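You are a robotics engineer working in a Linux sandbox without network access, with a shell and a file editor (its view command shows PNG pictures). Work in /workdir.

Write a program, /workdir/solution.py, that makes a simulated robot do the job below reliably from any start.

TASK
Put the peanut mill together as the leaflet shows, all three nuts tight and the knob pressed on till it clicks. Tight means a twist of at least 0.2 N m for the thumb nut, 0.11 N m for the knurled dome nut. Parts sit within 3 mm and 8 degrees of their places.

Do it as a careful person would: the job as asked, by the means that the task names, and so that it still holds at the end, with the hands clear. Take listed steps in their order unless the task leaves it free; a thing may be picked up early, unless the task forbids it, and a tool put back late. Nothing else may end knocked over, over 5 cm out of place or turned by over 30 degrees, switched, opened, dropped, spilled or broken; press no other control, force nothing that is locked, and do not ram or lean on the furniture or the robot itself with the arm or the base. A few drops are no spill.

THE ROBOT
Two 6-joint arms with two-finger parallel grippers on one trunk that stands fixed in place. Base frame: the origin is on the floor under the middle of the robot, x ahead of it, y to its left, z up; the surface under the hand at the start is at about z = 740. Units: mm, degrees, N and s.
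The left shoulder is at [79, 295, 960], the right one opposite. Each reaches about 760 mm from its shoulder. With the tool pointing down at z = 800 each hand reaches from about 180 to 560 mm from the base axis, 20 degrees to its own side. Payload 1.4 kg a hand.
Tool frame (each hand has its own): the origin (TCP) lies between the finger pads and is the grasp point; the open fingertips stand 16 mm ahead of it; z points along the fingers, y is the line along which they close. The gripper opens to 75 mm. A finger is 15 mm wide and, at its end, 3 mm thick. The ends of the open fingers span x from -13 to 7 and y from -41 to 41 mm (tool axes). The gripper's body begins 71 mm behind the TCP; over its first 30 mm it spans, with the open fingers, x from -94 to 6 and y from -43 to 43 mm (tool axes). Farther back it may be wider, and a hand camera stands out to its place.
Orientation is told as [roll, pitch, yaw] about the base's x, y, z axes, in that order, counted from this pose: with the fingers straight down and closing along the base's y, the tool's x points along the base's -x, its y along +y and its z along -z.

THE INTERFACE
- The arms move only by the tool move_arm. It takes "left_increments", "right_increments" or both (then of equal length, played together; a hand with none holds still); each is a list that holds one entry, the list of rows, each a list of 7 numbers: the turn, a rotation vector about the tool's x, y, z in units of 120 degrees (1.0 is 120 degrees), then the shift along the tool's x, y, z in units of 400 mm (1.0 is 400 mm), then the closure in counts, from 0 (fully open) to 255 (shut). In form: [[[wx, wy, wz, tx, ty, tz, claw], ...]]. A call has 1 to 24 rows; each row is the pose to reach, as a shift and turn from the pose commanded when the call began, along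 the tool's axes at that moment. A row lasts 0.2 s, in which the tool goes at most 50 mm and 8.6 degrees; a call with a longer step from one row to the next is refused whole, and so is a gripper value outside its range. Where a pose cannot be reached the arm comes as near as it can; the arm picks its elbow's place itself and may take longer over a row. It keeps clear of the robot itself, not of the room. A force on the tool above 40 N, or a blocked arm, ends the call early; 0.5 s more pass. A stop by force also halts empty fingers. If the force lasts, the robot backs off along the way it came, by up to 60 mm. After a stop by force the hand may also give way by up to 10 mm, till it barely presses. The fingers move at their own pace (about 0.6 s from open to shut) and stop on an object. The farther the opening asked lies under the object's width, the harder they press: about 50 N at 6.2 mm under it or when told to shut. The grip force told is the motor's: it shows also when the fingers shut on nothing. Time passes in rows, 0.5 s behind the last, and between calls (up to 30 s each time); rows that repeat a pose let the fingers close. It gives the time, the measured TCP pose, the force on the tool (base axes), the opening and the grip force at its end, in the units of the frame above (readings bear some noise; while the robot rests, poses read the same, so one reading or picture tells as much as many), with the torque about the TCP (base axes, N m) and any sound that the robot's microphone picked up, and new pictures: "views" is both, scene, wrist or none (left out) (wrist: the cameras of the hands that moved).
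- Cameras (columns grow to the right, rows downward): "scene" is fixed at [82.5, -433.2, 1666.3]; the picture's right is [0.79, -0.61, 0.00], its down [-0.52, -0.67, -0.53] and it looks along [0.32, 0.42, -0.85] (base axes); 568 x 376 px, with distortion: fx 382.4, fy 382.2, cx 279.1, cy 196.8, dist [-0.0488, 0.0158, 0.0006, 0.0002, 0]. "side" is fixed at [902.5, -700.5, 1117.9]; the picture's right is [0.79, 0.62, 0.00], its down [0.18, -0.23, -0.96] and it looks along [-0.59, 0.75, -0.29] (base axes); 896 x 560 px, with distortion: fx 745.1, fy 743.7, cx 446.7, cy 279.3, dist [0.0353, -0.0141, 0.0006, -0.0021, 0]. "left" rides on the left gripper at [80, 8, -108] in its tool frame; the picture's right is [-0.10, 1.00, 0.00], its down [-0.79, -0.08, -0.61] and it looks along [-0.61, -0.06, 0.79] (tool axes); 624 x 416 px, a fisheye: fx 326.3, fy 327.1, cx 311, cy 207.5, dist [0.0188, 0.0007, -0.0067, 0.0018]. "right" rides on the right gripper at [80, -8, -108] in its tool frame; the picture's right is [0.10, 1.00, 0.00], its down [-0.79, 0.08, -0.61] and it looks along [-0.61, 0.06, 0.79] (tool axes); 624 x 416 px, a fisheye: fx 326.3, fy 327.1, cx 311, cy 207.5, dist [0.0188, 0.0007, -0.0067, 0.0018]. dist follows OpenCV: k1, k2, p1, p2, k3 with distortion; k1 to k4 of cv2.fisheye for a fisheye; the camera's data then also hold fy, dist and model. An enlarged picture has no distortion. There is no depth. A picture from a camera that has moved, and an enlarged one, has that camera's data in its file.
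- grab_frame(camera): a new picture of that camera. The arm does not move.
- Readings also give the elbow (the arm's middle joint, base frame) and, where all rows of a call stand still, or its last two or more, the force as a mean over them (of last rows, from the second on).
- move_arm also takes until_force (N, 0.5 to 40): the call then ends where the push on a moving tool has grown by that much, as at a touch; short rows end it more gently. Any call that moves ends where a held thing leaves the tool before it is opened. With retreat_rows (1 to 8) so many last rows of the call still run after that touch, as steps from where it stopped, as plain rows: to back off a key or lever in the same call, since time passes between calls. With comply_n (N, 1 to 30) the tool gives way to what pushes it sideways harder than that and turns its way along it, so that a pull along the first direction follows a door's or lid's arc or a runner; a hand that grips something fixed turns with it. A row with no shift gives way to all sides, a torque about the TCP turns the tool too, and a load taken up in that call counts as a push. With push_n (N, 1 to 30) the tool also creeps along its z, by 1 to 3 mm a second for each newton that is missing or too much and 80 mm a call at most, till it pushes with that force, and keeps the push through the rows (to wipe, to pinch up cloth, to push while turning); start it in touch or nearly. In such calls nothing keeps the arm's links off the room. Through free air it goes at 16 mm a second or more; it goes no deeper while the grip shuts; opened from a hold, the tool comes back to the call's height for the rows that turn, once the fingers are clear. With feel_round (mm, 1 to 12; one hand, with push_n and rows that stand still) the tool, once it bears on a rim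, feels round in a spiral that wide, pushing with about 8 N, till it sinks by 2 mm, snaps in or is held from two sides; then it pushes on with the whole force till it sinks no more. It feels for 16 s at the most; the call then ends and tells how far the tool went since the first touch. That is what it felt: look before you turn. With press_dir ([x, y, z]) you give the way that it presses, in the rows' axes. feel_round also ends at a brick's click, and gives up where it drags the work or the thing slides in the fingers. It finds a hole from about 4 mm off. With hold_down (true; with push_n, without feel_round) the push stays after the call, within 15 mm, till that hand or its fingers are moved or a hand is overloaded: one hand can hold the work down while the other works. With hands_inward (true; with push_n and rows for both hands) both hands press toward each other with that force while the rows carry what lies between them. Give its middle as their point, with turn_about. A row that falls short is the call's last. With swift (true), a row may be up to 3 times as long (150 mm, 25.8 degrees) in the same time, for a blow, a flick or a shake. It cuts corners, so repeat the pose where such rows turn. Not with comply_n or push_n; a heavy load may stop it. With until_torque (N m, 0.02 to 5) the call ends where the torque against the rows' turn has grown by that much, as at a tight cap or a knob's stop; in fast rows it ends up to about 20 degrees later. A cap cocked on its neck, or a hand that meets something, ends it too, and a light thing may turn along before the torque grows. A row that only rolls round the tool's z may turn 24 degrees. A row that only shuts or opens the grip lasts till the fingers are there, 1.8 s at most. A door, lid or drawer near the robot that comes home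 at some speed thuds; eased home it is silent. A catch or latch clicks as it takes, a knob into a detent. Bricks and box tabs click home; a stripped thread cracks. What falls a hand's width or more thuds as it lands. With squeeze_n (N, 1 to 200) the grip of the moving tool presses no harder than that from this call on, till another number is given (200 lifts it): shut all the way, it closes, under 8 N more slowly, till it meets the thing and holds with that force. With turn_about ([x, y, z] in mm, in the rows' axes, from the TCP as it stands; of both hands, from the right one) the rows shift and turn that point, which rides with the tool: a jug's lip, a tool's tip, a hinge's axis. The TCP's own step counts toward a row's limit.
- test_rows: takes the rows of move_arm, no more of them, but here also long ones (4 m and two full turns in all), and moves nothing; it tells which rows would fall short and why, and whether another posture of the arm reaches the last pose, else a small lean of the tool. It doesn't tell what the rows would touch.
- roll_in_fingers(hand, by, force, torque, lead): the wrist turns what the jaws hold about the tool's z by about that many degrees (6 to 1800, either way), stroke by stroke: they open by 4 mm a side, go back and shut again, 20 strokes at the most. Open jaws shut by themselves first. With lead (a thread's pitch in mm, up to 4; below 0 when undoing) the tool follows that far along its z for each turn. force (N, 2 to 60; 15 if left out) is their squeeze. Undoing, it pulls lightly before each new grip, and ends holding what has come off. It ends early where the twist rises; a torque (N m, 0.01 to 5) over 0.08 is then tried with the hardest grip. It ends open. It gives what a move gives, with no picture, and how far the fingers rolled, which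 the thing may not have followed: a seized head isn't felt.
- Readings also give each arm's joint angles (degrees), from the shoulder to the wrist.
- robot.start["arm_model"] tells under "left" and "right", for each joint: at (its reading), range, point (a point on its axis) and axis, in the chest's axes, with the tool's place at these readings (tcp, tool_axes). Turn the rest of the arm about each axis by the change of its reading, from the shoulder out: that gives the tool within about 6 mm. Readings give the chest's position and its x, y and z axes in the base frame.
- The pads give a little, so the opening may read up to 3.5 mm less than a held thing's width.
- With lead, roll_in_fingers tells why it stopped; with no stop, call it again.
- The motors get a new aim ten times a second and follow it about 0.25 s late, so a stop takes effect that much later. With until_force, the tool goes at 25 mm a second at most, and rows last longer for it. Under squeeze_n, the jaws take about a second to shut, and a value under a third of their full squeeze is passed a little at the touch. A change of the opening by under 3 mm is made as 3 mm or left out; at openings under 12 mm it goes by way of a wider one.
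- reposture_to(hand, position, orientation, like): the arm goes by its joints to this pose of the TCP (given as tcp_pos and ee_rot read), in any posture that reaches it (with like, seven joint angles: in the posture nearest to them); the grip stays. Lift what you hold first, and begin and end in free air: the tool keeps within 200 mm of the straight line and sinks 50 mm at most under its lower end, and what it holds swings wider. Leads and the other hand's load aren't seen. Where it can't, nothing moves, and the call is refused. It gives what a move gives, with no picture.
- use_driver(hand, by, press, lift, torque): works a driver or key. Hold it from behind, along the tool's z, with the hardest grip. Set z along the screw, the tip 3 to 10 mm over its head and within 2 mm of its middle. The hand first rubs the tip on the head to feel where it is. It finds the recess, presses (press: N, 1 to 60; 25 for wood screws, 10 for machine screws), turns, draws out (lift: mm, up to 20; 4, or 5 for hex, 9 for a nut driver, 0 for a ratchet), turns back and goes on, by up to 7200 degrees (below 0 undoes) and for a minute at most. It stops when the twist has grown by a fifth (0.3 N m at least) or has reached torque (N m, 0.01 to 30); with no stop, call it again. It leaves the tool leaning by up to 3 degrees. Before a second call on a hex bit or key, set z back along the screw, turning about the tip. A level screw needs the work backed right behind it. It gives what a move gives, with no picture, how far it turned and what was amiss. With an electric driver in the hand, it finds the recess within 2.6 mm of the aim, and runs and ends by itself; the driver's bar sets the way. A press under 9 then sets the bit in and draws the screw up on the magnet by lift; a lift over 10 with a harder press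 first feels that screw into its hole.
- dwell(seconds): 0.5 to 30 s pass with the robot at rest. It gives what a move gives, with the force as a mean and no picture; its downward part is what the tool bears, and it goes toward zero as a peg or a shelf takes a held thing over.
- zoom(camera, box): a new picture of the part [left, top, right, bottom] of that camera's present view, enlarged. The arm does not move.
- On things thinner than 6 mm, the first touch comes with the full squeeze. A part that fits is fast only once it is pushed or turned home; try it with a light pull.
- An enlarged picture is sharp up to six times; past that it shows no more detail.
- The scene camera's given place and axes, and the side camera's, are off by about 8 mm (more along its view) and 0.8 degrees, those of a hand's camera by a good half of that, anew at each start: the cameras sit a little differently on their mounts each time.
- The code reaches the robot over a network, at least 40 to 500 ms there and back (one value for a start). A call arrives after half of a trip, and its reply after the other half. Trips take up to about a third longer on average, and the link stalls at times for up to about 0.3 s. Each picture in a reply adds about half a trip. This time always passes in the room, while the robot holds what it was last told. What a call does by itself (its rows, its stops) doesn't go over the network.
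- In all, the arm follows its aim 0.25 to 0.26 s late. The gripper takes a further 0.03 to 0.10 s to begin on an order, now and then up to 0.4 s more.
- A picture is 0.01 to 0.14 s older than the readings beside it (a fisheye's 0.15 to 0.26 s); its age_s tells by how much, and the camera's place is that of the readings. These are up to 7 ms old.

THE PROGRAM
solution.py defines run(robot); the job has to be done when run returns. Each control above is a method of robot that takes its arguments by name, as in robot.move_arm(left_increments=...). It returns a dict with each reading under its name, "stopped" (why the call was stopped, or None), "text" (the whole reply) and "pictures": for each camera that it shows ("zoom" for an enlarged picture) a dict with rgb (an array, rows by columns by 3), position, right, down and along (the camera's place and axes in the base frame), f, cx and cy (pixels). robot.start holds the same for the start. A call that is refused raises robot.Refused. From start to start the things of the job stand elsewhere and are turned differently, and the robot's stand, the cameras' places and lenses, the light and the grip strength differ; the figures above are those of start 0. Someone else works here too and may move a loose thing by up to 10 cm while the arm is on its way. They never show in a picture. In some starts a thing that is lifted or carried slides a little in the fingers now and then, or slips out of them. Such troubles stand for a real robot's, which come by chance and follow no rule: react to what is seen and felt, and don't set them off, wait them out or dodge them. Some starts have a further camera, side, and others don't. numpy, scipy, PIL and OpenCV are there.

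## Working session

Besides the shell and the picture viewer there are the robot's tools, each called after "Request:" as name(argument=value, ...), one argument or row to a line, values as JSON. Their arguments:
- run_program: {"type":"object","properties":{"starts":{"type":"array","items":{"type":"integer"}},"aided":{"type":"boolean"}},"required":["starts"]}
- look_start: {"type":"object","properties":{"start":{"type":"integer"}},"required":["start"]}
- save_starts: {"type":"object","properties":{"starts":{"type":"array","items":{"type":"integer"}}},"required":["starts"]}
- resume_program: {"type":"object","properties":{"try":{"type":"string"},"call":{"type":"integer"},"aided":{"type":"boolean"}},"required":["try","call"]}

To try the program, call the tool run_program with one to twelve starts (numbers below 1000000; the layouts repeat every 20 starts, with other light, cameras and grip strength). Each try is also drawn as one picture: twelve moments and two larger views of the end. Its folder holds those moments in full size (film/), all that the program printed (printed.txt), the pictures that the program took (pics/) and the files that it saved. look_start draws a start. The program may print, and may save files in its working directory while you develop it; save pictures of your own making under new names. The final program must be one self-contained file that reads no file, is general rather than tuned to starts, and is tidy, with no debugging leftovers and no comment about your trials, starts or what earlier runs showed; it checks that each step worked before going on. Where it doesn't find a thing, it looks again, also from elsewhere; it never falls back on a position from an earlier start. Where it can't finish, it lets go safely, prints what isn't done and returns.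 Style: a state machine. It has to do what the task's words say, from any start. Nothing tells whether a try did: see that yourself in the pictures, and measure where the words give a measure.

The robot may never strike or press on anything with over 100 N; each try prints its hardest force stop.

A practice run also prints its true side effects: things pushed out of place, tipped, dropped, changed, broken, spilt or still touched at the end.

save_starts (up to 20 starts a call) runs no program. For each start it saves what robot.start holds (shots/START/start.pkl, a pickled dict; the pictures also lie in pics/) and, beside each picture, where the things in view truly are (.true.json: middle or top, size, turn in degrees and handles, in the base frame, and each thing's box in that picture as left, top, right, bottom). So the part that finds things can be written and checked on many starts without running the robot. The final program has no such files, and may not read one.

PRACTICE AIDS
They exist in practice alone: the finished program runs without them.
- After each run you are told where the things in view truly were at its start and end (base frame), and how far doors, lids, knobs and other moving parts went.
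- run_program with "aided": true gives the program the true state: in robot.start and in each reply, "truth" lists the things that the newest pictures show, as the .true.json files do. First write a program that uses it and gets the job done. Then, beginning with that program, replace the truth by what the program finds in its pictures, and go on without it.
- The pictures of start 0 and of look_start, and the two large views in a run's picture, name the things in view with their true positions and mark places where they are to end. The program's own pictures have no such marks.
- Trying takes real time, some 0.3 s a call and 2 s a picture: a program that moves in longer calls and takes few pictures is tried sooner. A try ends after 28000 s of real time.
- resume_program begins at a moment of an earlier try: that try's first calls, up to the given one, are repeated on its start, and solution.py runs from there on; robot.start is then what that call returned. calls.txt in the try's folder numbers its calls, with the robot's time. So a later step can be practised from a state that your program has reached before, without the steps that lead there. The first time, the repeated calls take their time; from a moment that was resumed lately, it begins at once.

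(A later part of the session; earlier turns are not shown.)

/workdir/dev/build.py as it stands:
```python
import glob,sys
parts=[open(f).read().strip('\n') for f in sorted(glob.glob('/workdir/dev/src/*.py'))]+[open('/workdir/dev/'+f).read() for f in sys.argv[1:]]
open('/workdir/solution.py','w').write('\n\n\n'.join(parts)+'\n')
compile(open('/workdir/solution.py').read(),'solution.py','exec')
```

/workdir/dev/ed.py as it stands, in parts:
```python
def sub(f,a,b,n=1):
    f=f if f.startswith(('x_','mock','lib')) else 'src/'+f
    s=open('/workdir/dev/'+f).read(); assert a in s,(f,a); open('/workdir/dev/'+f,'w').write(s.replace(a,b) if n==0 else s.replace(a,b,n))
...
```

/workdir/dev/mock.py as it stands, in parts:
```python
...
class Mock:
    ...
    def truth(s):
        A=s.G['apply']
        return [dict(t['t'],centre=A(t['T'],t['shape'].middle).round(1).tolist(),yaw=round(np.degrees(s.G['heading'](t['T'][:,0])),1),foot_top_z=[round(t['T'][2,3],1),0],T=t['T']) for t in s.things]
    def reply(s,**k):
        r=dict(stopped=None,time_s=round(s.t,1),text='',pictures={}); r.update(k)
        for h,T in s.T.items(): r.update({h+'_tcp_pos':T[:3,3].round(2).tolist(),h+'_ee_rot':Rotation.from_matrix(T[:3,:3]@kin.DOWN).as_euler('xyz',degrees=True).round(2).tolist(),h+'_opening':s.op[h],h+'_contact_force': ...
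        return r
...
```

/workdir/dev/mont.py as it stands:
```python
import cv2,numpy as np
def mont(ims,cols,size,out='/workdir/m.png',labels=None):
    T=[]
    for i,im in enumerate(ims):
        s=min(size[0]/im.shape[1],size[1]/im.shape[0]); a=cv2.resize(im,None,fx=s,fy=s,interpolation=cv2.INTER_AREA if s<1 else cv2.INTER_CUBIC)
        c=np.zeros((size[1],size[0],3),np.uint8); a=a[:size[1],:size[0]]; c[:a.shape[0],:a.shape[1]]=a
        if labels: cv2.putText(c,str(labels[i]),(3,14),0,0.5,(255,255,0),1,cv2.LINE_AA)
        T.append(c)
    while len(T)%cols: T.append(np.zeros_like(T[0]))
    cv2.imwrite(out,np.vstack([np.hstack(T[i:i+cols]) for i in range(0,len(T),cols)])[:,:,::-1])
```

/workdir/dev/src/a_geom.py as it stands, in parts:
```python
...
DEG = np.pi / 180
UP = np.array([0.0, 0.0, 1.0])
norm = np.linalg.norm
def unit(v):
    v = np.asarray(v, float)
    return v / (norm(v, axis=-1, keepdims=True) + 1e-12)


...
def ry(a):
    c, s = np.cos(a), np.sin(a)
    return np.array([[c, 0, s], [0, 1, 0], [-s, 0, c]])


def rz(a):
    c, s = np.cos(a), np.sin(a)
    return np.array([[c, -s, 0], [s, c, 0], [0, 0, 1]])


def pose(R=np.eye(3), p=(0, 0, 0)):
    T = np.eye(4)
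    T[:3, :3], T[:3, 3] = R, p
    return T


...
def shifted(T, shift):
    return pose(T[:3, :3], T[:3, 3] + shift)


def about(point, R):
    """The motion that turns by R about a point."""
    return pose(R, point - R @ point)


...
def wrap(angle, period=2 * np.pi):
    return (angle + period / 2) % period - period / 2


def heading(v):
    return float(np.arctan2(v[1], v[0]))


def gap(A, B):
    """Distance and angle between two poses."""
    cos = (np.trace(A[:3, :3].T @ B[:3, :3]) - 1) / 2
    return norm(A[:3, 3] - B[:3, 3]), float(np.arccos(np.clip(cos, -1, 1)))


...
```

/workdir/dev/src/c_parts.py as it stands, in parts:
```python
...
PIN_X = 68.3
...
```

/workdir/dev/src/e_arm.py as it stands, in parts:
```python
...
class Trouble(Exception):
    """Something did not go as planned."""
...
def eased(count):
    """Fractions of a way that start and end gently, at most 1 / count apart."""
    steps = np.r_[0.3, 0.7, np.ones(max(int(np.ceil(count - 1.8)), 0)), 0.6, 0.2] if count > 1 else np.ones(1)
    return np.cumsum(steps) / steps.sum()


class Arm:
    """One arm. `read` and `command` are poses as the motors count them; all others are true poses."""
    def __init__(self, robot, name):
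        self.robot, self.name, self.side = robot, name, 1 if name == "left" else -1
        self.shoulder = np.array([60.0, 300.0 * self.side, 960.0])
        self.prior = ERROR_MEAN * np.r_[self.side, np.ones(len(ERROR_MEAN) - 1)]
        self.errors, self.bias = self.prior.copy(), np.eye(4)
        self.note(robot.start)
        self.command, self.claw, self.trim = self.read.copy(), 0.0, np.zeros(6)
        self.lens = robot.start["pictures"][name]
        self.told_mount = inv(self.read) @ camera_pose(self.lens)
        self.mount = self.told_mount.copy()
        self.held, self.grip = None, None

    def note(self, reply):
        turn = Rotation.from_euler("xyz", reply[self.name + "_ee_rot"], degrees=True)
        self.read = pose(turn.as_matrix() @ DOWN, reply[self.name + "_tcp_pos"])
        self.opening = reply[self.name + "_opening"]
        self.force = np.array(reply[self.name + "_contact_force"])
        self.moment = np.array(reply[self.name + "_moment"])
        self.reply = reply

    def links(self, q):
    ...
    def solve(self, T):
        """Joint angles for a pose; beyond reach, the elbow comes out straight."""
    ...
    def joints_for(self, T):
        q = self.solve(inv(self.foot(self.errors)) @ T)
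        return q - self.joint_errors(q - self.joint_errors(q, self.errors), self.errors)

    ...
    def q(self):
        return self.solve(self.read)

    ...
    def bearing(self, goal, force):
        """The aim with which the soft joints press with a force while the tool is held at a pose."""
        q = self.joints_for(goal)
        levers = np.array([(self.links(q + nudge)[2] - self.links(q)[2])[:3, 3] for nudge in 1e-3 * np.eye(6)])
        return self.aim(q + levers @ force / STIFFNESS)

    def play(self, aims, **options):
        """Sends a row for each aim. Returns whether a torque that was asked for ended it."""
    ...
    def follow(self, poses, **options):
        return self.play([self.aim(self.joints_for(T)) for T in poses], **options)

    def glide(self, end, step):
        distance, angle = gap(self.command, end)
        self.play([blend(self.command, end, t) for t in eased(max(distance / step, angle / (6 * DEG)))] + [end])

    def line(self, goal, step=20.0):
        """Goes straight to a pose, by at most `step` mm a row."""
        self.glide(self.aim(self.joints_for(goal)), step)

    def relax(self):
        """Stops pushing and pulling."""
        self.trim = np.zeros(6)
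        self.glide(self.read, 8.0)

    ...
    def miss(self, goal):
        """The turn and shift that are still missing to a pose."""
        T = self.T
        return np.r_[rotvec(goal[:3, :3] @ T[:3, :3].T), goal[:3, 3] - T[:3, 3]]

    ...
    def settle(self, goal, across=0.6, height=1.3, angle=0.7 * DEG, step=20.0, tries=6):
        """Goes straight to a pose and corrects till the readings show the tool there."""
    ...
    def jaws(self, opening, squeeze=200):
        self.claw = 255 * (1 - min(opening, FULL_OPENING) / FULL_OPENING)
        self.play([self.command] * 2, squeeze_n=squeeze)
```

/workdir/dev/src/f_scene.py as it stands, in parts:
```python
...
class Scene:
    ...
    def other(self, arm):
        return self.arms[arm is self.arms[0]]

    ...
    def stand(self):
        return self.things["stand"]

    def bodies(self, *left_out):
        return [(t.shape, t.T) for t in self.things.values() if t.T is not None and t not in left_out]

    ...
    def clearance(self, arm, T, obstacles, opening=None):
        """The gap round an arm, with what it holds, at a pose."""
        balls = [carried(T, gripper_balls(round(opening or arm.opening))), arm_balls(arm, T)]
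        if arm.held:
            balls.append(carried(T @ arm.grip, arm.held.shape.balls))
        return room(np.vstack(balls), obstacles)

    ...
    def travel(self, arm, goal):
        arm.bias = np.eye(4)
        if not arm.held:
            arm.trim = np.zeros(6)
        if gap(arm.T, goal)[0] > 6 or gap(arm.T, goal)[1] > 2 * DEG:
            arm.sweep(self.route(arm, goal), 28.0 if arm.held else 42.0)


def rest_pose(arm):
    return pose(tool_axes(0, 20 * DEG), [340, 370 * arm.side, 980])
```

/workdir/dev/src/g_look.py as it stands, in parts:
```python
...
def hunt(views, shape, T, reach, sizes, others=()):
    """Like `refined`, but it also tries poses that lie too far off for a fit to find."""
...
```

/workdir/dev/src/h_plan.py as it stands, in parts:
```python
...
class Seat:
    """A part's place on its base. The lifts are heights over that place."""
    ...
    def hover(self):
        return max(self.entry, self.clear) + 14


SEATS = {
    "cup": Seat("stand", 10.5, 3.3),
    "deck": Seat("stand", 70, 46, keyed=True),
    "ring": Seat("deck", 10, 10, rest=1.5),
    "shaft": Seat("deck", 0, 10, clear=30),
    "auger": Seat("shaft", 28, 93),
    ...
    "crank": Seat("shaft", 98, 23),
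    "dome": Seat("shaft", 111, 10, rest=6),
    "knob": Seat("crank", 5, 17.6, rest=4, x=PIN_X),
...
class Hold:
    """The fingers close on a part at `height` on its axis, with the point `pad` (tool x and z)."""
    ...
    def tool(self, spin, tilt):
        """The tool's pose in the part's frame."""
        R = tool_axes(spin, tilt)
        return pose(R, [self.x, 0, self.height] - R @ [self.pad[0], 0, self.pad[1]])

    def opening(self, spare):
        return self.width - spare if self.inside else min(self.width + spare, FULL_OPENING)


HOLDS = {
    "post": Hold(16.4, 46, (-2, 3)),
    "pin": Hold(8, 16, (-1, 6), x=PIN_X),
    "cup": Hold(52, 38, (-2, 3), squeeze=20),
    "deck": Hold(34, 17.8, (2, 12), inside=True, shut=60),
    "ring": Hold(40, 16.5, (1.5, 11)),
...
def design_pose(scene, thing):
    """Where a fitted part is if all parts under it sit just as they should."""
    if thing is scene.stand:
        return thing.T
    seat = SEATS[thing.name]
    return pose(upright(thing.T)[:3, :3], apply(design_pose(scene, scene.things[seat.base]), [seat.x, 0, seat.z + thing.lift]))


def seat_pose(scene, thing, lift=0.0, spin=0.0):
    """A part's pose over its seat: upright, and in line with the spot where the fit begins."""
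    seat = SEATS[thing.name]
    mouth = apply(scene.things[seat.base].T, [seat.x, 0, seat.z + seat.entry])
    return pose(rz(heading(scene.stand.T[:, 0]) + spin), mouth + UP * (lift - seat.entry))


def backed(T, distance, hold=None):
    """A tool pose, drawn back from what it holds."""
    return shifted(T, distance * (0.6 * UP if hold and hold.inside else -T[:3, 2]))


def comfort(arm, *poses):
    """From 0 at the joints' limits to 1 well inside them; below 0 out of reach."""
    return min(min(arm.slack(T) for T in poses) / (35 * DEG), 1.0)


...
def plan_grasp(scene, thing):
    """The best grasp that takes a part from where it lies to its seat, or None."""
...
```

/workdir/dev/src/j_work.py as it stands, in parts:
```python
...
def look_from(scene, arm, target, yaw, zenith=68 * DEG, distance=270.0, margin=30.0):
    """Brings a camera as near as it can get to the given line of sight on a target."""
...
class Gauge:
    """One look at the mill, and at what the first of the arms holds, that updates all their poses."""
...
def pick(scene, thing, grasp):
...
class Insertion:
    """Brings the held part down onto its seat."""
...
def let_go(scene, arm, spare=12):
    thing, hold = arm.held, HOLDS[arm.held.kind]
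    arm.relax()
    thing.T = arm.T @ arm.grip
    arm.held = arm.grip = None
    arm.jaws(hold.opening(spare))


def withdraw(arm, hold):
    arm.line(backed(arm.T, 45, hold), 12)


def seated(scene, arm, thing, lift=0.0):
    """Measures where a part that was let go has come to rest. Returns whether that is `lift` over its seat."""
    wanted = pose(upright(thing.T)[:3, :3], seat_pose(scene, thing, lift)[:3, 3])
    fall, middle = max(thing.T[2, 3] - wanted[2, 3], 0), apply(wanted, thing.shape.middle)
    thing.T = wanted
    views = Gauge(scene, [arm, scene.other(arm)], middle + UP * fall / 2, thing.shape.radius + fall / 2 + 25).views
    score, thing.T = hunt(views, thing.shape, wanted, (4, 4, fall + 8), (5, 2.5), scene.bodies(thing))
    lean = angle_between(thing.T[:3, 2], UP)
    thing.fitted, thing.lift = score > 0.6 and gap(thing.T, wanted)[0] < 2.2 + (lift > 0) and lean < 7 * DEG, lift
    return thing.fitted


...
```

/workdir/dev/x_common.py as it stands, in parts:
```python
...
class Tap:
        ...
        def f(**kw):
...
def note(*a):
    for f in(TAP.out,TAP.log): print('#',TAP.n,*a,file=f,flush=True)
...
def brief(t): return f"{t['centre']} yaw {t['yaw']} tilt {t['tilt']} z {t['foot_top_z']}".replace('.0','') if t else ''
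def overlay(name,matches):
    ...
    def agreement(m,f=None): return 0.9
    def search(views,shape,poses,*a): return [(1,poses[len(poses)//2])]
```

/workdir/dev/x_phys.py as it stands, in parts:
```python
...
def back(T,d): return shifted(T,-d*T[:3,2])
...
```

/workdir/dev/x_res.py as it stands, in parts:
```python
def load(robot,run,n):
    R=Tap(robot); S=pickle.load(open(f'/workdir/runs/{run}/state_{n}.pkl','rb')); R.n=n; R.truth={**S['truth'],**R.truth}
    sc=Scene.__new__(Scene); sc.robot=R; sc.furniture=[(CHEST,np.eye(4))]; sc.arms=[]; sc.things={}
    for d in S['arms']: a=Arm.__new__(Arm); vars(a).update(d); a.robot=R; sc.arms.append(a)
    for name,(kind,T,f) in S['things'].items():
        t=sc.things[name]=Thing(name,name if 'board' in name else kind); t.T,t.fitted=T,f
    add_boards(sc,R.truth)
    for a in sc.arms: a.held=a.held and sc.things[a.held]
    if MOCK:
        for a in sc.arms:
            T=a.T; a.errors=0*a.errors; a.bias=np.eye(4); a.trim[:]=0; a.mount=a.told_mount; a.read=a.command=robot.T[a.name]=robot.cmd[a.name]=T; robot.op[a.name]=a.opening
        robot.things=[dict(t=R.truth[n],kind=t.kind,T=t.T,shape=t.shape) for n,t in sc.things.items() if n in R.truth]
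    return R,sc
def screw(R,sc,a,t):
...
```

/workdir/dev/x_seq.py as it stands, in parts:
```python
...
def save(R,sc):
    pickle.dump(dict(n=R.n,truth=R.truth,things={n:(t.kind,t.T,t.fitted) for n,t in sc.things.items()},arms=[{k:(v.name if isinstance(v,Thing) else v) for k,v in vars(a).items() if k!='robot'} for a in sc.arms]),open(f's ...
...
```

```bash
cd /workdir/dev; cat > t15.py <<'E'
from lib import *
class R: start=pickle.load(open('/workdir/shots/1/start.pkl','rb'))
a=Arm(R,'right'); a.errors[:]=0
for p in (400,-68),(430,-68),(430,-30),(480,-68),(520,-68),(520,-30):
    for tilt in 10,15,20,25,30,35:
        foot=np.array([*p,913.]); T=shifted(HOLDS['knob'].tool(heading(foot-a.shoulder),tilt*DEG),foot); q=a.joints_for(T); B=a.bearing(T,-20*UP)
        if q[2]>35*DEG: print(p,tilt,(q/DEG).round()[1:4],round(comfort(a,T),2),round(gap(B,T)[0]),((a.solve(B)-q))[1:4])
E
python3 t15.py
```

```text
(400, -68) 10 [32. 70. 68.] 0.47 55 [ 0.1   0.06 -0.  ]
(400, -68) 15 [27. 79. 60.] 0.7 61 [0.1  0.07 0.03]
(400, -68) 20 [22. 87. 52.] 0.92 70 [0.1  0.07 0.07]
(400, -68) 25 [17. 94. 44.] 1.0 79 [0.1  0.08 0.1 ]
(400, -68) 30 [ 13. 101.  37.] 1.0 90 [0.1  0.08 0.14]
(400, -68) 35 [  9. 108.  29.] 1.0 101 [0.1  0.09 0.17]
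(430, -68) 10 [39. 59. 72.] 0.34 60 [ 0.1   0.06 -0.  ]
(430, -68) 15 [33. 69. 63.] 0.6 65 [0.1  0.07 0.03]
(430, -68) 20 [27. 78. 54.] 0.85 73 [0.1  0.07 0.07]
(430, -68) 25 [22. 86. 46.] 1.0 83 [0.1  0.08 0.1 ]
(430, -68) 30 [18. 94. 38.] 1.0 94 [0.1  0.08 0.14]
(430, -68) 35 [ 14. 101.  30.] 1.0 105 [0.1  0.09 0.17]
(430, -30) 10 [46. 47. 77.] 0.2 63 [ 0.11  0.06 -0.  ]
(430, -30) 15 [39. 60. 67.] 0.5 69 [0.11 0.07 0.03]
(430, -30) 20 [33. 70. 57.] 0.77 77 [0.11 0.07 0.07]
(430, -30) 25 [27. 79. 48.] 1.0 86 [0.11 0.08 0.1 ]
(430, -30) 30 [23. 88. 40.] 1.0 97 [0.11 0.08 0.14]
(430, -30) 35 [19. 95. 31.] 1.0 108 [0.11 0.09 0.17]
(480, -68) 15 [46. 47. 72.] 0.35 73 [0.11 0.07 0.03]
(480, -68) 20 [39. 60. 61.] 0.66 81 [0.11 0.07 0.07]
(480, -68) 25 [33. 71. 51.] 0.94 90 [0.11 0.08 0.1 ]
(480, -68) 30 [28. 80. 42.] 1.0 101 [0.11 0.08 0.14]
(480, -68) 35 [23. 89. 33.] 1.0 112 [0.11 0.09 0.17]
(520, -68) 20 [52. 37. 71.] 0.38 86 [0.12 0.07 0.07]
(520, -68) 25 [43. 54. 58.] 0.75 96 [0.12 0.08 0.1 ]
(520, -68) 30 [37. 66. 47.] 1.0 107 [0.12 0.08 0.14]
(520, -68) 35 [31. 76. 37.] 1.0 118 [0.12 0.09 0.17]
(520, -30) 25 [50. 42. 63.] 0.52 99 [0.13 0.08 0.1 ]
(520, -30) 30 [42. 58. 50.] 0.96 110 [0.13 0.08 0.14]
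(520, -30) 35 [36. 69. 40.] 1.0 121 [0.13 0.09 0.17]
```

```bash
cd /workdir/dev; cat ed.py; cat > src/k_fasten.py <<'E'
# ----------------------------------------------------------------------------
# Screwing and pressing.
# ----------------------------------------------------------------------------

PITCH = {"nut": 1.25, "dome": 1.0}
TORQUE = {"nut": 0.36, "dome": 0.2}  # N m, safely over the 0.2 and 0.11 that count as tight


class Screwing:
    """Runs a nut down its thread, stroke by stroke: the hand swings round the nut's axis."""

    def __init__(self, scene, arm, thing):
        self.scene, self.arm, self.thing, self.hold = scene, arm, thing, HOLDS[thing.kind]
        self.opening = self.hold.opening(14)
        self.score, self.tilt, self.first, self.last = max(self.arcs(), default=(0, 0, 0, 0))
        self.yaw = (self.first + self.last) / 2

    def tool(self, yaw, tilt=None, sink=0.0):
        return shifted(self.hold.tool(yaw, tilt or self.tilt), self.thing.T[:3, 3] - UP * sink)

    def arcs(self):
        """The strokes that the arm has room for: (score, tilt, first yaw, last yaw)."""
        obstacles = self.scene.obstacles(self.arm, self.thing)
        yaws = heading(self.thing.T[:3, 3] - self.arm.shoulder) + np.arange(70, -71, -10) * DEG
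        for tilt in np.array([14, 20, 26, 32, 40]) * DEG:
            poses = [self.tool(yaw, tilt, self.thing.lift) for yaw in yaws]
            ease = [comfort(self.arm, T) * (self.scene.clearance(self.arm, T, obstacles, self.opening) > 0.5) for T in poses]
            for a, b in combinations(range(len(yaws)), 2):
                if b - a > 4 and min(ease[a:b + 1]) > 0:
                    yield (b - a) * min(ease[a:b + 1]) ** 2 * (1 - tilt), tilt, yaws[a], yaws[b]

    def look(self):
        Gauge(self.scene, [self.arm], self.thing.middle, 60)

    def swing(self, yaw, step, sink=0.0, **options):
        shares = eased(abs(yaw - self.yaw) / step)
        stopped = self.arm.follow([self.tool(self.yaw + (yaw - self.yaw) * t, sink=sink) for t in shares], **options)
        self.yaw = yaw + wrap(heading(self.arm.T[:, 1]) - np.pi / 2 - yaw) if stopped else yaw
        return stopped

    def regrip(self, squeeze, look):
        self.arm.jaws(self.opening)
        self.swing(self.first, 16 * DEG, swift=True)
        if look:
            self.look()
        if norm(self.arm.miss(self.tool(self.first))[3:]) > 2:
            self.arm.settle(self.tool(self.first), 1.5, 1.5, 3 * DEG, tries=3)
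        self.arm.jaws(0, squeeze)
        if self.arm.opening < self.hold.width - 6:
            raise Trouble(f"the fingers did not close on the {self.thing.name}")

    def spin(self, stroke):
        """One quick stroke with a light grip. Returns whether the nut seemed to hold back."""
        self.regrip(14, look=stroke % 6 == 5)
        stopped = self.swing(self.last, 7.5 * DEG, 4 if stroke < 3 else 1, until_torque=0.12)
        way = min(PITCH[self.thing.kind] * (self.first - self.yaw) / (2 * np.pi), self.thing.lift)
        self.thing.lift, self.thing.T = self.thing.lift - way, shifted(self.thing.T, -way * UP)
        return stopped

    def tighten(self):
        """One slow stroke with the hardest grip. Returns whether it reached the torque."""
        self.regrip(200, look=False)
        return self.swing(self.first - 42 * DEG, 2 * DEG, until_torque=TORQUE[self.thing.kind])

    def run(self):
        if not self.score:
            raise Trouble(f"there is no room to turn the {self.thing.name}")
        self.arm.jaws(self.opening)
        self.scene.travel(self.arm, backed(self.tool(self.yaw), 45))
        self.look()
        self.arm.settle(self.tool(self.yaw), 1.0, 1.5, 2 * DEG, step=10, tries=3)
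        turns = self.thing.lift / PITCH[self.thing.kind] + 4
        for stroke in range(int(turns * 2 * np.pi / (self.first - self.last))):
            if (self.spin(stroke) or self.thing.lift == 0) and self.tighten() and self.tighten():
                return release(self.arm, self.hold)
        raise Trouble(f"the {self.thing.name} does not get tight")


def pin_grips(scene, arm, tilts, turn=0.0):
    """The ways to hold the crank's pin, or the knob on it, through a turn: (comfort, yaw, tilt)."""
    crank, knob = scene.things["crank"], scene.things["knob"]
    hold = HOLDS["knob" if knob.fitted else "pin"]
    swing = about(crank.T[:3, 3], rz(turn))
    before, after = scene.obstacles(arm), scene.obstacles(arm, crank, knob)
    for yaw, tilt in product(np.arange(-100, 101, 10) * DEG, np.array(tilts) * DEG):
        poses = [backed(pin_tool(scene, yaw, tilt), d) for d in (0, 20, 45)]
        ease = comfort(arm, *poses, *(swing @ poses))
        if ease > 0.1 and all(min(scene.clearance(arm, T, before, hold.opening(22)),
                                  scene.clearance(arm, swing @ T, after, hold.opening(22))) > 2 for T in poses):
            yield ease, yaw, tilt


def pin_tool(scene, yaw, tilt):
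    hold = HOLDS["knob" if scene.things["knob"].fitted else "pin"]
    return shifted(hold.tool(yaw, tilt), seat_pose(scene, scene.things["knob"])[:3, 3])


def take_pin(scene, arm, yaw, tilt):
    """Takes hold of the crank's pin, or of the knob on it. Returns the hold."""
    hold = HOLDS["knob" if scene.things["knob"].fitted else "pin"]
    arm.jaws(hold.opening(22))
    scene.travel(arm, backed(pin_tool(scene, yaw, tilt), 45))
    Gauge(scene, [arm], scene.things["crank"].middle, 70)
    arm.settle(pin_tool(scene, yaw, tilt), 1.2, 1.5, 2 * DEG, step=10, tries=4)
    arm.jaws(0)
    if arm.opening < hold.width - 4.5:
        raise Trouble("the fingers did not close on the crank's handle")
    return hold


def find_crank(scene):
    """Measures with both cameras which way the crank points."""
    crank, knob = scene.things["crank"], scene.things["knob"]
    hub = crank.T[:3, 3]
    for arm in scene.arms:
        look_from(scene, arm, hub, -arm.side * 40 * DEG, 60 * DEG, 300)
    views, others = Gauge(scene, scene.arms, hub, 100).views, scene.bodies(crank, knob)
    poses = [pose(rz(yaw * DEG) @ ry(2 * DEG), hub) for yaw in range(0, 360, 4)]
    score, T = hunt(views, crank.shape, search(views, crank.shape, poses, 2, 1.6, others)[0][1], 4, (3.5, 2), others)
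    if score < 0.6:
        raise Trouble("the crank does not show on the shaft")
    crank.T = T
    if knob.fitted:
        knob.T = T @ pose(p=[PIN_X, 0, SEATS["knob"].z + knob.lift])


def crank_turn(scene, side):
    """The turn that is missing till the crank points along the stand, to the left (1) or the right (-1)."""
    return wrap(heading(side * scene.stand.T[:, 0]) - heading(scene.things["crank"].T[:, 0]))


def turn_crank(scene, side, tolerance):
    for _ in range(6):
        find_crank(scene)
        missing = crank_turn(scene, side)
        if abs(missing) < tolerance:
            return
        scene.park()
        options = [(4 * share + 2 * ease, missing * share, arm, yaw, tilt) for share, arm in product((1, 0.6, 0.3), scene.arms)
                   for ease, yaw, tilt in pin_grips(scene, arm, (30, 45), missing * share)]
        if not options:
            break
        _, turn, arm, yaw, tilt = max(options, key=lambda option: option[0])
        hold = take_pin(scene, arm, yaw, tilt)
        hub, start = scene.things["crank"].T[:3, 3], pin_tool(scene, yaw, tilt)
        arm.follow([about(hub, rz(turn * t)) @ start for t in eased(abs(turn) / (4 * DEG))])
        arm.settle(about(hub, rz(turn)) @ start, 2, 4, 4 * DEG, tries=2)
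        release(arm, hold)
    raise Trouble("the crank does not line up with the stand")


def tighten_nut(scene, nut):
    scene.park()
    max((Screwing(scene, arm, nut) for arm in scene.arms), key=lambda screwing: screwing.score).run()


def tighten_dome(scene, dome):
    """The shaft turns freely, so one hand holds the crank while the nearer one turns the nut."""
    helper = max(scene.arms, key=lambda arm: norm(arm.shoulder - dome.middle))
    turn_crank(scene, helper.side, 25 * DEG)
    scene.park()
    inward = heading(-scene.things["crank"].T[:, 0])
    options = [(2 * ease - abs(wrap(yaw - inward)) + 2 * tilt, yaw, tilt) for ease, yaw, tilt in pin_grips(scene, helper, (50, 60, 70, 80))]
    if not options:
        raise Trouble("no hand can hold the crank")
    hold = take_pin(scene, helper, *max(options)[1:])
    Screwing(scene, scene.other(helper), dome).run()
    scene.travel(scene.other(helper), rest_pose(scene.other(helper)))
    release(helper, hold)


def press_knob(scene, knob):
    """Presses ever harder, with the hand steep, where the wrist gives least, till the knob clicks."""
    scene.park()
    options = [(2 * ease - 5 * tilt - abs(wrap(yaw - heading(knob.middle - arm.shoulder))), arm, yaw, tilt)
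               for arm in scene.arms for ease, yaw, tilt in pin_grips(scene, arm, range(10, 41, 5))]
    if not options:
        raise Trouble("no hand can press the knob")
    _, arm, yaw, tilt = max(options, key=lambda option: option[0])
    hold = take_pin(scene, arm, yaw, tilt)
    goal, arm.clicked = arm.T, False
    for force in range(4, 29, 3):
        arm.glide(arm.bearing(shifted(goal, UP * (arm.T - goal)[2, 3]), -force * UP), 4)
        if arm.clicked:
            break
    arm.line(goal, 8)
    release(arm, hold)
    if not arm.clicked:
        raise Trouble("the knob did not click")
E
python3 - <<'E'
from ed import *
sub('h_plan','"pin": Hold(8, 16, (-1, 6), x=PIN_X),','"pin": Hold(8, 12.5, (0.5, 8)),')
sub('h_plan','"dome": Seat("shaft", 111, 10, rest=6),','"dome": Seat("shaft", 110, 11, rest=7.5),')
sub('e_arm','        self.note(robot.start)\n','        self.clicked = False\n        self.note(robot.start)\n')
sub('e_arm','        self.reply = reply\n','        self.clicked |= "click" in reply["text"]\n        self.reply = reply\n')
sub('f_scene','''28.0 if arm.held else 42.0)
''','''28.0 if arm.held else 42.0)

    def park(self):
        for arm in sorted(self.arms, key=lambda arm: -arm.T[2, 3]):
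            self.travel(arm, rest_pose(arm))
''')
sub('j_work','''def seated(''','''def release(arm, hold):
    """Lets go of something that stays where it is."""
    arm.relax()
    arm.jaws(hold.opening(16))
    withdraw(arm, hold)


def seated(''')
E
cat > x_res2.py <<'E'
@after(Screwing,'spin')
def _(r,S,i):
    if r or i%6==0: print('spin',i,r,round((S.first-S.yaw)/DEG),round(S.thing.lift,1),brief(TAP.truth.get(S.thing.name)))
@after(Screwing,'tighten')
def _(r,S): print('tighten',r,round((S.first-S.yaw)/DEG),S.arm.moment[2],TAP.truth['dome']['yaw'],TAP.truth['dome']['foot_top_z'][0],TAP.truth['crank']['yaw'],[e[:60] for e in TAP.extra if 'stop' not in e])
@after(globals(),'find_crank')
def _(r,sc): c=sc.things['crank']; overlay(f'{TAP.n}_crank',TAP.matches); print('crank',round(agreement(TAP.matches),2),round(heading(c.T[:,0])/DEG,1),c.T[:2,2]/DEG,brief(TAP.truth['crank']))
@after(Arm,'glide')
def _(r,a,end,step):
    if step==4: print('press',round(gap(end,a.read)[0]),(a.solve(end)-a.q)[1:4],a.T[:3,3],a.force,TAP.truth['knob']['foot_top_z'],TAP.truth['crank']['tilt'],[e[:90] for e in TAP.extra if 'stop' not in e])
def run(robot):
  try:
    R,sc=load(robot,'016_start1',369); L,Rt=sc.arms; R.n=526
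    for a in sc.arms: a.clicked=False; a.bias=np.eye(4)
    if not MOCK: Rt.note(robot.start); L.note(robot.start); L.command=L.read.copy()
    d=sc.things['dome']; d.lift=1.4; d.T=design_pose(sc,d); L.jaws(40); withdraw(L,None)
    try: Screwing(sc,L,d).run()
    except Trouble as e: print(e,R.extra); L.jaws(45); withdraw(L,None)
    sc.travel(L,rest_pose(L)); release(Rt,HOLDS['pin']); save(R,sc)
    try: turn_crank(sc,-1,5*DEG)
    except Trouble as e: print(e)
    save(R,sc); t=sc.things['knob']; g=plan_grasp(sc,t); a=g.arm; sc.park()
    pick(sc,t,g); hover(sc,g); I=Insertion(sc,g); I.run(); lift=I.lift; let_go(sc,a); withdraw(a,None); print('knob',lift,seated(sc,a,t,1.5),(t.T-seat_pose(sc,t))[:3,3],brief(R.truth['knob'])); t.fitted=True; save(R,sc)
    try: press_knob(sc,t)
    except Trouble as e: print(e); release(a,HOLDS['knob'])
    find_crank(sc); print('knob',seated(sc,a,t,0),(t.T-seat_pose(sc,t))[:3,3],brief(R.truth['knob'])); t.fitted=True; save(R,sc); sc.park()
    take_pin(sc,a,heading(t.middle-a.shoulder),25*DEG); goal=a.T
    try:
        for f in(10,14,17,20,23,26): a.glide(a.bearing(shifted(goal,UP*(a.T-goal)[2,3]),-f*UP),4)
    except Trouble as e: print(f,e)
    a.line(goal,8); a.glide(a.bearing(goal,-8*UP),4); d=unit(a.command[:3,:3].T@(a.bearing(goal,-16*UP)-a.command)[:3,3])
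    for f in(12,20,26):
        a.play([a.command]*8,push_n=f,press_dir=d.tolist()); print('push',f,a.T[:3,3],a.force,R.extra)
  except Exception: print(''.join(traceback.format_exc().splitlines(True)[-5:]))
  pickle.dump(TAP.data,open('data.pkl','wb'))
E
python3 build.py x_common.py x_seq.py x_res.py x_res2.py && python3 mock.py 1 2>&1 | cut -c1-200 | uniq | tail -32
```

```text
def sub(f,a,b,n=1):
    f=f if f.startswith(('x_','mock','lib')) else 'src/'+f
    s=open('/workdir/dev/'+f).read(); assert a in s,(f,a); open('/workdir/dev/'+f,'w').write(s.replace(a,b) if n==0 else s.replace(a,b,n))
def cut(f,a,b,new):
    f=f if f.startswith(('x_','mock','lib')) else 'src/'+f
    s=open('/workdir/dev/'+f).read(); i=s.index(a); j=s.index(b,i) if b else len(s); open('/workdir/dev/'+f,'w').write(s[:i]+new+s[j:])
the fingers did not close on the dome ['']
Traceback (most recent call last):
  File "solution.py", line 1946, in run
    sc.travel(L,rest_pose(L)); release(Rt,HOLDS['pin']); save(R,sc)
                               ^^^^^^^
NameError: name 'release' is not defined. Did you mean: 'reversed'?

mock 1 sim 21 pics 1 cpu 0Traceback (most recent call last):
  File "<stdin>", line 2, in <module>
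  File "/workdir/dev/ed.py", line 3, in sub
    s=open('/workdir/dev/'+f).read(); assert a in s,(f,a); open('/workdir/dev/'+f,'w').write(s.replace(a,b) if n==0 else s.replace(a,b,n))
      ~~~~^^^^^^^^^^^^^^^^^^^
FileNotFoundError: [Errno 2] No such file or directory: '/workdir/dev/src/h_plan'
```

```bash
cd /workdir/dev; cat > ed.py <<'E'
def path(f): return '/workdir/dev/'+(f if f.startswith(('x_','mock','lib','t')) else 'src/'+f).removesuffix('.py')+'.py'
def sub(f,a,b,n=1):
    s=open(path(f)).read(); assert a in s,(f,a); open(path(f),'w').write(s.replace(a,b) if n==0 else s.replace(a,b,n))
def cut(f,a,b,new):
    s=open(path(f)).read(); i=s.index(a); j=s.index(b,i) if b else len(s); open(path(f),'w').write(s[:i]+new+s[j:])
E
python3 - <<'E'
from ed import *
sub('h_plan','"pin": Hold(8, 16, (-1, 6), x=PIN_X),','"pin": Hold(8, 12.5, (0.5, 8)),')
sub('h_plan','"dome": Seat("shaft", 111, 10, rest=6),','"dome": Seat("shaft", 110, 11, rest=7.5),')
sub('e_arm','        self.note(robot.start)\n','        self.clicked = False\n        self.note(robot.start)\n')
sub('e_arm','        self.reply = reply\n','        self.clicked |= "click" in reply["text"]\n        self.reply = reply\n')
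sub('f_scene','''28.0 if arm.held else 42.0)
''','''28.0 if arm.held else 42.0)

    def park(self):
        for arm in sorted(self.arms, key=lambda arm: -arm.T[2, 3]):
            self.travel(arm, rest_pose(arm))
''')
sub('j_work','''def seated(''','''def release(arm, hold):
    """Lets go of something that stays where it is."""
    arm.relax()
    arm.jaws(hold.opening(16))
    withdraw(arm, hold)


def seated(''')
sub('x_res2',"R.n=526\n","R.n=526\n    if MOCK:\n        for t in robot.things:\n            if t['kind']=='dome': t['T']=shifted(t['T'],-6*UP)\n")
E
grep -n "^ *52[3-6] " ../runs/016_start1/calls.log | cut -c1-200; ls ../runs/016_start1/*.pkl; python3 -c "
import pickle,sys
S=pickle.load(open('/workdir/runs/016_start1/state_369.pkl','rb')); print([(a['name'],a['opening']) for a in S['arms']])"; python3 build.py x_common.py x_seq.py x_res.py x_res2.py && python3 mock.py 1 2>&1 | cut -c1-200 | uniq | tail -32
```

```text
294:523 856.7 l regrip>settle>line 2 [427.4, 77.0, 953.4] [-5.6, -41.3, 16.8] F [-1.1, -0.1, -0.4] M [-0.02, 0.01, -0.03] 38.0 0.2  
295:524 857.7 l regrip>settle>line 2 [426.7, 75.5, 952.2] [-5.5, -41.2, 16.7] F [-0.9, 1.4, -0.5] M [-0.01, -0.02, -0.01] 38.0 0.0  
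296:525 859.8 l screw>regrip>jaws 2 squeeze_n=10 [426.9, 75.7, 952.7] [-5.5, -41.2, 16.9] F [-0.7, 1.7, -0.1] M [-0.05, 0.02, -0.05] 22.8 13.0  
298:526 861.3 l screw>swing>follow 14 until_torque=0.1 [426.8, 77.9, 953.1] [-4.3, -41.7, 6.9] F [-0.6, 0.3, -1.2] M [-0.09, -0.06, 0.01] 22.8 12.8 stopped in row 3 (left hand): the torque grew by the
../runs/016_start1/data.pkl
../runs/016_start1/state_284.pkl
../runs/016_start1/state_325.pkl
../runs/016_start1/state_362.pkl
../runs/016_start1/state_369.pkl
[('left', 74.9), ('right', 6.8)]
the fingers did not close on the dome ['']
crank 0.9 180.0 [-2.  0.] [462, 67.9, 919.1] yaw -24.8 tilt 0 z [907.7, 0]
the fingers did not close on the crank's handle
knob 4.003373743433372 True [0.  0.  1.5] [363, 81.7, 931.6] yaw 23.4 tilt 0 z [914.3, 0]
press 0 [-0.  0. -0.] [359.2   84.55 933.93] [0. 0. 0.] [914.3, 0] 0 ['']
press 0 [-0. -0. -0.] [356.52  86.45 917.88] [0. 0. 0.] [914.3, 0] 0 ['']
press 0 [-0.  0. -0.] [353.05  88.91 895.28] [0. 0. 0.] [914.3, 0] 0 ['']
press 0 [-0.  0. -0.] [348.57  92.11 866.54] [0. 0. 0.] [914.3, 0] 0 ['']
press 0 [-0.  0.  0.] [343.02  96.08 832.33] [0. 0. 0.] [914.3, 0] 0 ['']
press 0 [-0.  0.  0.] [336.51 100.75 793.56] [0. 0. 0.] [914.3, 0] 0 ['']
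press 0 [ 0. -0.  0.] [329.35 105.88 751.26] [0. 0. 0.] [914.3, 0] 0 ['']
press 0 [-0.  0. -0.] [321.91 111.22 706.37] [0. 0. 0.] [914.3, 0] 0 ['']
press 0 [-0.  0. -0.] [314.37 116.63 659.49] [0. 0. 0.] [914.3, 0] 0 ['']
the knob did not click
crank 0.9 180.0 [-2.  0.] [462, 67.9, 919.1] yaw -24.8 tilt 0 z [907.7, 0]
knob True [0. 0. 0.] [363, 81.7, 931.6] yaw 23.4 tilt 0 z [914.3, 0]
press 0 [ 0. -0.  0.] [346.06  60.37 902.5 ] [0. 0. 0.] [914.3, 0] 0 ['']
press 0 [ 0. -0.  0.] [336.14  47.89 848.28] [0. 0. 0.] [914.3, 0] 0 ['']
press 0 [ 0. -0.  0.] [325.64  34.66 785.69] [0. 0. 0.] [914.3, 0] 0 ['']
press 0 [-0.  0. -0.] [313.68  19.6  717.1 ] [0. 0. 0.] [914.3, 0] 0 ['']
press 0 [ 0. -0.  0.] [300.82   3.41 644.55] [0. 0. 0.] [914.3, 0] 0 ['']
press 0 [-0.  0. -0.] [287.11 -13.86 569.09] [0. 0. 0.] [914.3, 0] 0 ['']
press 0 [ 0. -0.  0.] [349.27  64.42 910.15] [0. 0. 0.] [914.3, 0] 0 ['']
push 12 [349.27  64.42 910.15] [0. 0. 0.] ['']
push 20 [349.27  64.42 910.15] [0. 0. 0.] ['']
push 26 [349.27  64.42 910.15] [0. 0. 0.] ['']
mock 1 sim 234 pics 17 cpu 8
```

```bash
cd /workdir/dev; python3 - <<'E'
from ed import *
sub('k_fasten','        if arm.clicked:\n            break','        if arm.clicked or (goal - arm.T)[2, 3] > 16:\n            break')
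E
python3 build.py x_common.py x_seq.py x_res.py x_res2.py
```

```text
(no output)
```

Request:
resume_program(
  try="016_start1",
  call=526,
  aided=true,
)

```text
start 1: the program ran to its end; ended at 1737 s after 397 calls; force stops 0; side effects: pm knob is still touched; picture: runs/019_start1/film.png
truly, at the start (base frame, mm): mill stand middle [482.0, 93.0, 798.0], turned -134.0 degrees; catch cup middle [508.0, 520.0, 767.0], turned -15.0 degrees; mill deck middle [610.0, 375.0, 761.0], turned -90.0 degrees; burr ring middle [478.0, 342.0, 759.0], turned -108.0 degrees; burr shaft middle [530.0, 370.0, 809.0], turned -90.0 degrees; feed auger middle [405.0, 315.0, 764.0], turned 28.0 degrees; seal ring middle [425.0, 437.0, 760.0], turned -90.0 degrees; mill hopper middle [607.0, -225.0, 774.0], turned -90.0 degrees; hopper lid middle [488.0, -186.0, 761.0], turned -132.0 degrees; crank spacer middle [405.0, -205.0, 760.0], turned -90.0 degrees; mill crank middle [418.0, -283.0, 760.0], turned 41.0 degrees; thumb nut middle [487.0, 276.0, 756.0], turned 169.0 degrees; thumb nut middle [376.0, -136.0, 756.0], turned 78.0 degrees; knurled dome nut middle [607.0, -409.0, 749.0], turned 89.0 degrees; crank knob middle [558.0, -368.0, 759.0], turned -44.0 degrees; burr board middle [510.0, 375.0, 749.0], turned -90.0 degrees
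truly, at the end (base frame, mm): mill stand middle [431.0, 81.0, 798.0], turned -96.0 degrees; catch cup middle [508.0, 520.0, 767.0], turned -15.0 degrees; mill deck middle [431.0, 82.0, 822.0], turned -96.0 degrees; feed auger middle [405.0, 315.0, 764.0], turned 29.0 degrees; seal ring middle [425.0, 437.0, 760.0], turned -90.0 degrees; mill hopper middle [431.0, 80.0, 860.0], turned -96.0 degrees; hopper lid middle [431.0, 79.0, 891.0], turned -96.0 degrees; crank spacer middle [431.0, 79.0, 906.0], turned -73.0 degrees; mill crank middle [427.0, 43.0, 913.0], turned -96.0 degrees; thumb nut middle [487.0, 276.0, 756.0], turned 169.0 degrees; thumb nut middle [376.0, -136.0, 756.0], turned 78.0 degrees; knurled dome nut middle [430.0, 77.0, 932.0], turned -97.0 degrees; crank knob middle [423.0, 8.0, 917.0], turned -14.0 degrees; burr board middle [510.0, 375.0, 749.0], turned -90.0 degrees; crank board middle [510.0, -225.0, 749.0], turned -90.0 degrees; peanut mill leaflet middle [801.0, 101.0, 873.0], turned -91.0 degrees
tighten False 42 0.05 159.0 921.0 -28.0 []
tighten False 42 0.11 79.0 921.0 -28.0 []
spin 24 True 28 0.0 [432, 82, 930] yaw 61 tilt 0 z [921, 939]
tighten False 42 0.08 19.0 921.0 -28.0 []
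tighten False 42 0.05 -56.0 921.0 -28.0 []
spin 26 True 18 0.0 [432, 81, 930] yaw -47 tilt 1 z [921, 939]
tighten False 42 0.03 -80.0 921.0 -28.0 []
tighten False 42 0.06 -144.0 921.0 -28.0 []
spin 28 True 30 0.0 [432, 82, 930] yaw -169 tilt 0 z [921, 939]
tighten False 42 0.02 159.0 921.0 -28.0 []
tighten False 42 0.02 90.0 921.0 -29.0 []
spin 30 False 60 0.0 [432, 82, 930] yaw 61 tilt 0 z [921, 939]
tighten False 42 0.05 20.0 921.0 -28.0 []
tighten False 42 0.09 -58.0 921.0 -29.0 []
the dome does not get tight []
crank 0.78 -34.8 [5.35 2.09] [460, 63, 918] yaw -34 tilt 4 z [904, 932]
crank 0.81 -95.4 [ 3.23 -3.57] [430, 47, 918] yaw -95 tilt 4 z [904, 932]
knob 4.562837655501198 True [-1.24  1.51  1.29] [426, 10, 928] yaw -8 tilt 5 z [908, 948]
press 17 [0.02 0.01 0.03] [427.44   9.67 933.34] [ 1.7 -1.7  4.8] [906.0, 945.0] 7 []
press 33 [0.04 0.02 0.05] [427.66   9.68 931.12] [-0.6 -0.4  7. ] [904.0, 944.0] 8 []
press 48 [0.06 0.03 0.07] [428.85  10.06 928.81] [-0.6 -0.4  8.4] [902.0, 943.0] 10 []
press 62 [0.07 0.04 0.09] [429.56   9.87 926.69] [ 0.1 -0.3 12.9] [901.0, 942.0] 11 []
press 76 [0.09 0.05 0.11] [429.76   8.98 923.47] [ 0.  -0.6 15.9] [898.0, 941.0] 12 []
press 91 [0.11 0.07 0.13] [430.26   9.09 920.88] [ 0.3 -0.9 18.2] [897.0, 940.0] 13 ['heard: snap']
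press 104 [0.12 0.08 0.15] [429.77   9.5  917.7 ] [-1.1  0.8 20.7] [896.0, 939.0] 13 []
the knob did not click
crank 0.76 -91.0 [-3.94 -5.3 ] [430, 44, 917] yaw -91 tilt 6 z [901, 933]
knob True [-1.71  1.49 -0.07] [429, 9, 926] yaw -11 tilt 6 z [906, 946]
press 45 [0.07 0.03 0.02] [422.84   7.76 939.82] [-0.4 -2.4  7.1] [904.0, 944.0] 7 []
press 62 [0.1  0.04 0.03] [422.37   6.27 936.49] [-1.7 -2.8 11.7] [901.0, 942.0] 9 []
press 75 [0.12 0.05 0.04] [421.78   5.7  934.36] [-0.7 -2.7 15.7] [899.0, 941.0] 11 []
press 87 [0.15 0.04 0.07] [420.87   4.98 932.84] [ 0.3 -2.8 19.4] [898.0, 940.0] 12 []
press 98 [0.16 0.06 0.06] [419.59   4.18 930.7 ] [-1.2 -4.4 21.9] [897.0, 939.0] 13 []
press 106 [0.17 0.07 0.08] [418.33   2.49 924.7 ] [ 0.1 -2.7 25.5] [897.0, 939.0] 13 []
press 33 [ 0.06  0.02 -0.  ] [419.48   6.21 936.84] [-2.8 -3.1  4.6] [901.0, 942.0] 10 []
push 12 [417.58   5.3  934.3 ] [ 0.4 -0.4 11. ] []
push 20 [415.53   4.27 931.8 ] [ 0.8 -0.4 17.5] []
push 26 [416.92   2.21 926.02] [-2.2 -4.7 21.9] []
```

```bash
cd /workdir/runs; head -42 019_start1/printed.txt | cut -c1-80 | paste - - ; grep -h "heard" 0*/calls.log | grep -v "^#" | sed 's/F \[.*heard/heard/' | cut -c1-160; ls 019_start1/pics | tail -3; grep -h "stroke" 016_start1/notes.log | cut -c1-130 | tail -27 | awk '{print $4,$11,$15,$22}' | paste - - - - - -; ls 005_start13 005_start13/pics | head -70 | paste -s
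```

```text
spin 0 False 60 1.2 [432, 83, 930] yaw 97 tilt 1 z [921, 940]	spin 5 True 17 0.5 [432, 84, 930] yaw -46 tilt 1 z [921, 940]
tighten False 42 0.06 -76.0 921.0 -25.0 []	spin 6 False 60 0.4 [431, 84, 930] yaw -115 tilt 1 z [921, 940]
tighten False 42 0.06 101.0 921.0 -26.0 []	tighten False 42 0.05 24.0 921.0 -25.0 []
tighten False 42 0.06 -58.0 921.0 -26.0 []	spin 12 False 60 0.0 [431, 83, 930] yaw -119 tilt 1 z [921, 940]
tighten False 42 0.08 -169.0 921.0 -26.0 []	tighten False 42 0.07 124.0 921.0 -26.0 []
spin 14 True 50 0.0 [431, 83, 930] yaw 75 tilt 1 z [921, 939]	tighten False 42 0.04 43.0 921.0 -26.0 []
spin 15 True 28 0.0 [431, 83, 930] yaw 14 tilt 1 z [921, 940]	tighten False 42 0.04 -19.0 921.0 -27.0 []
spin 16 True 27 0.0 [431, 83, 930] yaw -46 tilt 1 z [921, 940]	tighten False 42 0.02 -79.0 921.0 -27.0 []
tighten False 42 -0.01 -158.0 921.0 -27.0 []	spin 18 False 60 0.0 [431, 83, 930] yaw 172 tilt 0 z [921, 939]
tighten False 42 0.03 122.0 921.0 -27.0 []	spin 19 True 54 0.0 [432, 82, 930] yaw 70 tilt 0 z [921, 939]
tighten False 42 0.09 41.0 921.0 -27.0 []	spin 20 True 43 0.0 [431, 82, 930] yaw 5 tilt 0 z [921, 939]
tighten False 42 0.05 -21.0 921.0 -27.0 []	tighten False 42 0.06 -120.0 921.0 -28.0 []
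tighten False 42 0.05 159.0 921.0 -28.0 []	tighten False 42 0.11 79.0 921.0 -28.0 []
spin 24 True 28 0.0 [432, 82, 930] yaw 61 tilt 0 z [921, 939]	tighten False 42 0.08 19.0 921.0 -28.0 []
tighten False 42 0.05 -56.0 921.0 -28.0 []	spin 26 True 18 0.0 [432, 81, 930] yaw -47 tilt 1 z [921, 939]
tighten False 42 0.03 -80.0 921.0 -28.0 []	tighten False 42 0.06 -144.0 921.0 -28.0 []
spin 28 True 30 0.0 [432, 82, 930] yaw -169 tilt 0 z [921, 939]	tighten False 42 0.02 159.0 921.0 -28.0 []
tighten False 42 0.02 90.0 921.0 -29.0 []	spin 30 False 60 0.0 [432, 82, 930] yaw 61 tilt 0 z [921, 939]
tighten False 42 0.05 20.0 921.0 -28.0 []	tighten False 42 0.09 -58.0 921.0 -29.0 []
the dome does not get tight []	crank 0.78 -34.8 [5.35 2.09] [460, 63, 918] yaw -34 tilt 4 z [904, 932]
crank 0.81 -95.4 [ 3.23 -3.57] [430, 47, 918] yaw -95 tilt 4 z [904, 932]	knob 4.562837655501198 True [-1.24  1.51  1.29] [426, 10, 928] yaw -8 tilt 5 z [
886 1663.9 l <module>>run>press_knob 8 [429.2, 1.4, 926.1] [0.4, -27.5, -36.5] heard: snap
971_zoom.png
977_zoom.json
977_zoom.png
4 160 [926, -23	5 72 [926, -23	6 -8 [926, -23	7 -95 [925, -24	8 177 [925, -24	9 92 [925, -24
10 3 [925, -24	11 -81 [924, -24	12 -169 [924, -24	13 104 [924, -24	14 20 [924, -24	15 -69 [924, -24
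16 -153 [923, -24	17 120 [923, -24	18 33 [923, -24	19 -52 [923, -24	20 -140 [922, -24	21 135 [922, -24
22 48 [922, -24	23 -39 [922, -24	24 -121 [921, -24	25 156 [921, -24	26 152 [921, -24	27 151 [921, -24
28 107 [921, -24	29 106 [921, -24	30 105 [921, -24			
005_start13:	calls.txt	cams.pkl	film	film.png	log.pkl	pics	printed.txt	solution.py		005_start13/pics:	000_left.json	000_left.png	000_right.json	000_right.png	000_scene.json	000_scene.png	000_side.json	000_side.png	003_left.json	003_left.png	004_zoom.json	004_zoom.png	009_left.json	009_left.png	010_zoom.json	010_zoom.png	013_left.json	013_left.png	014_zoom.json	014_zoom.png	019_left.json	019_left.png	020_zoom.json	020_zoom.png	024_left.json	024_left.png	025_zoom.json	025_zoom.png	028_left.json	028_left.png	029_zoom.json	029_zoom.png	033_left.json	033_left.png	035_zoom.json	035_zoom.png	039_left.json	039_left.png	040_zoom.json	040_zoom.png	043_left.json	043_left.png	044_zoom.json	044_zoom.png	048_left.json	048_left.png	049_zoom.json	049_zoom.png	053_left.json	053_left.png	054_zoom.json	054_zoom.png	058_left.json	058_left.png	059_zoom.json	059_zoom.png	063_left.json	063_left.png	064_zoom.json
```

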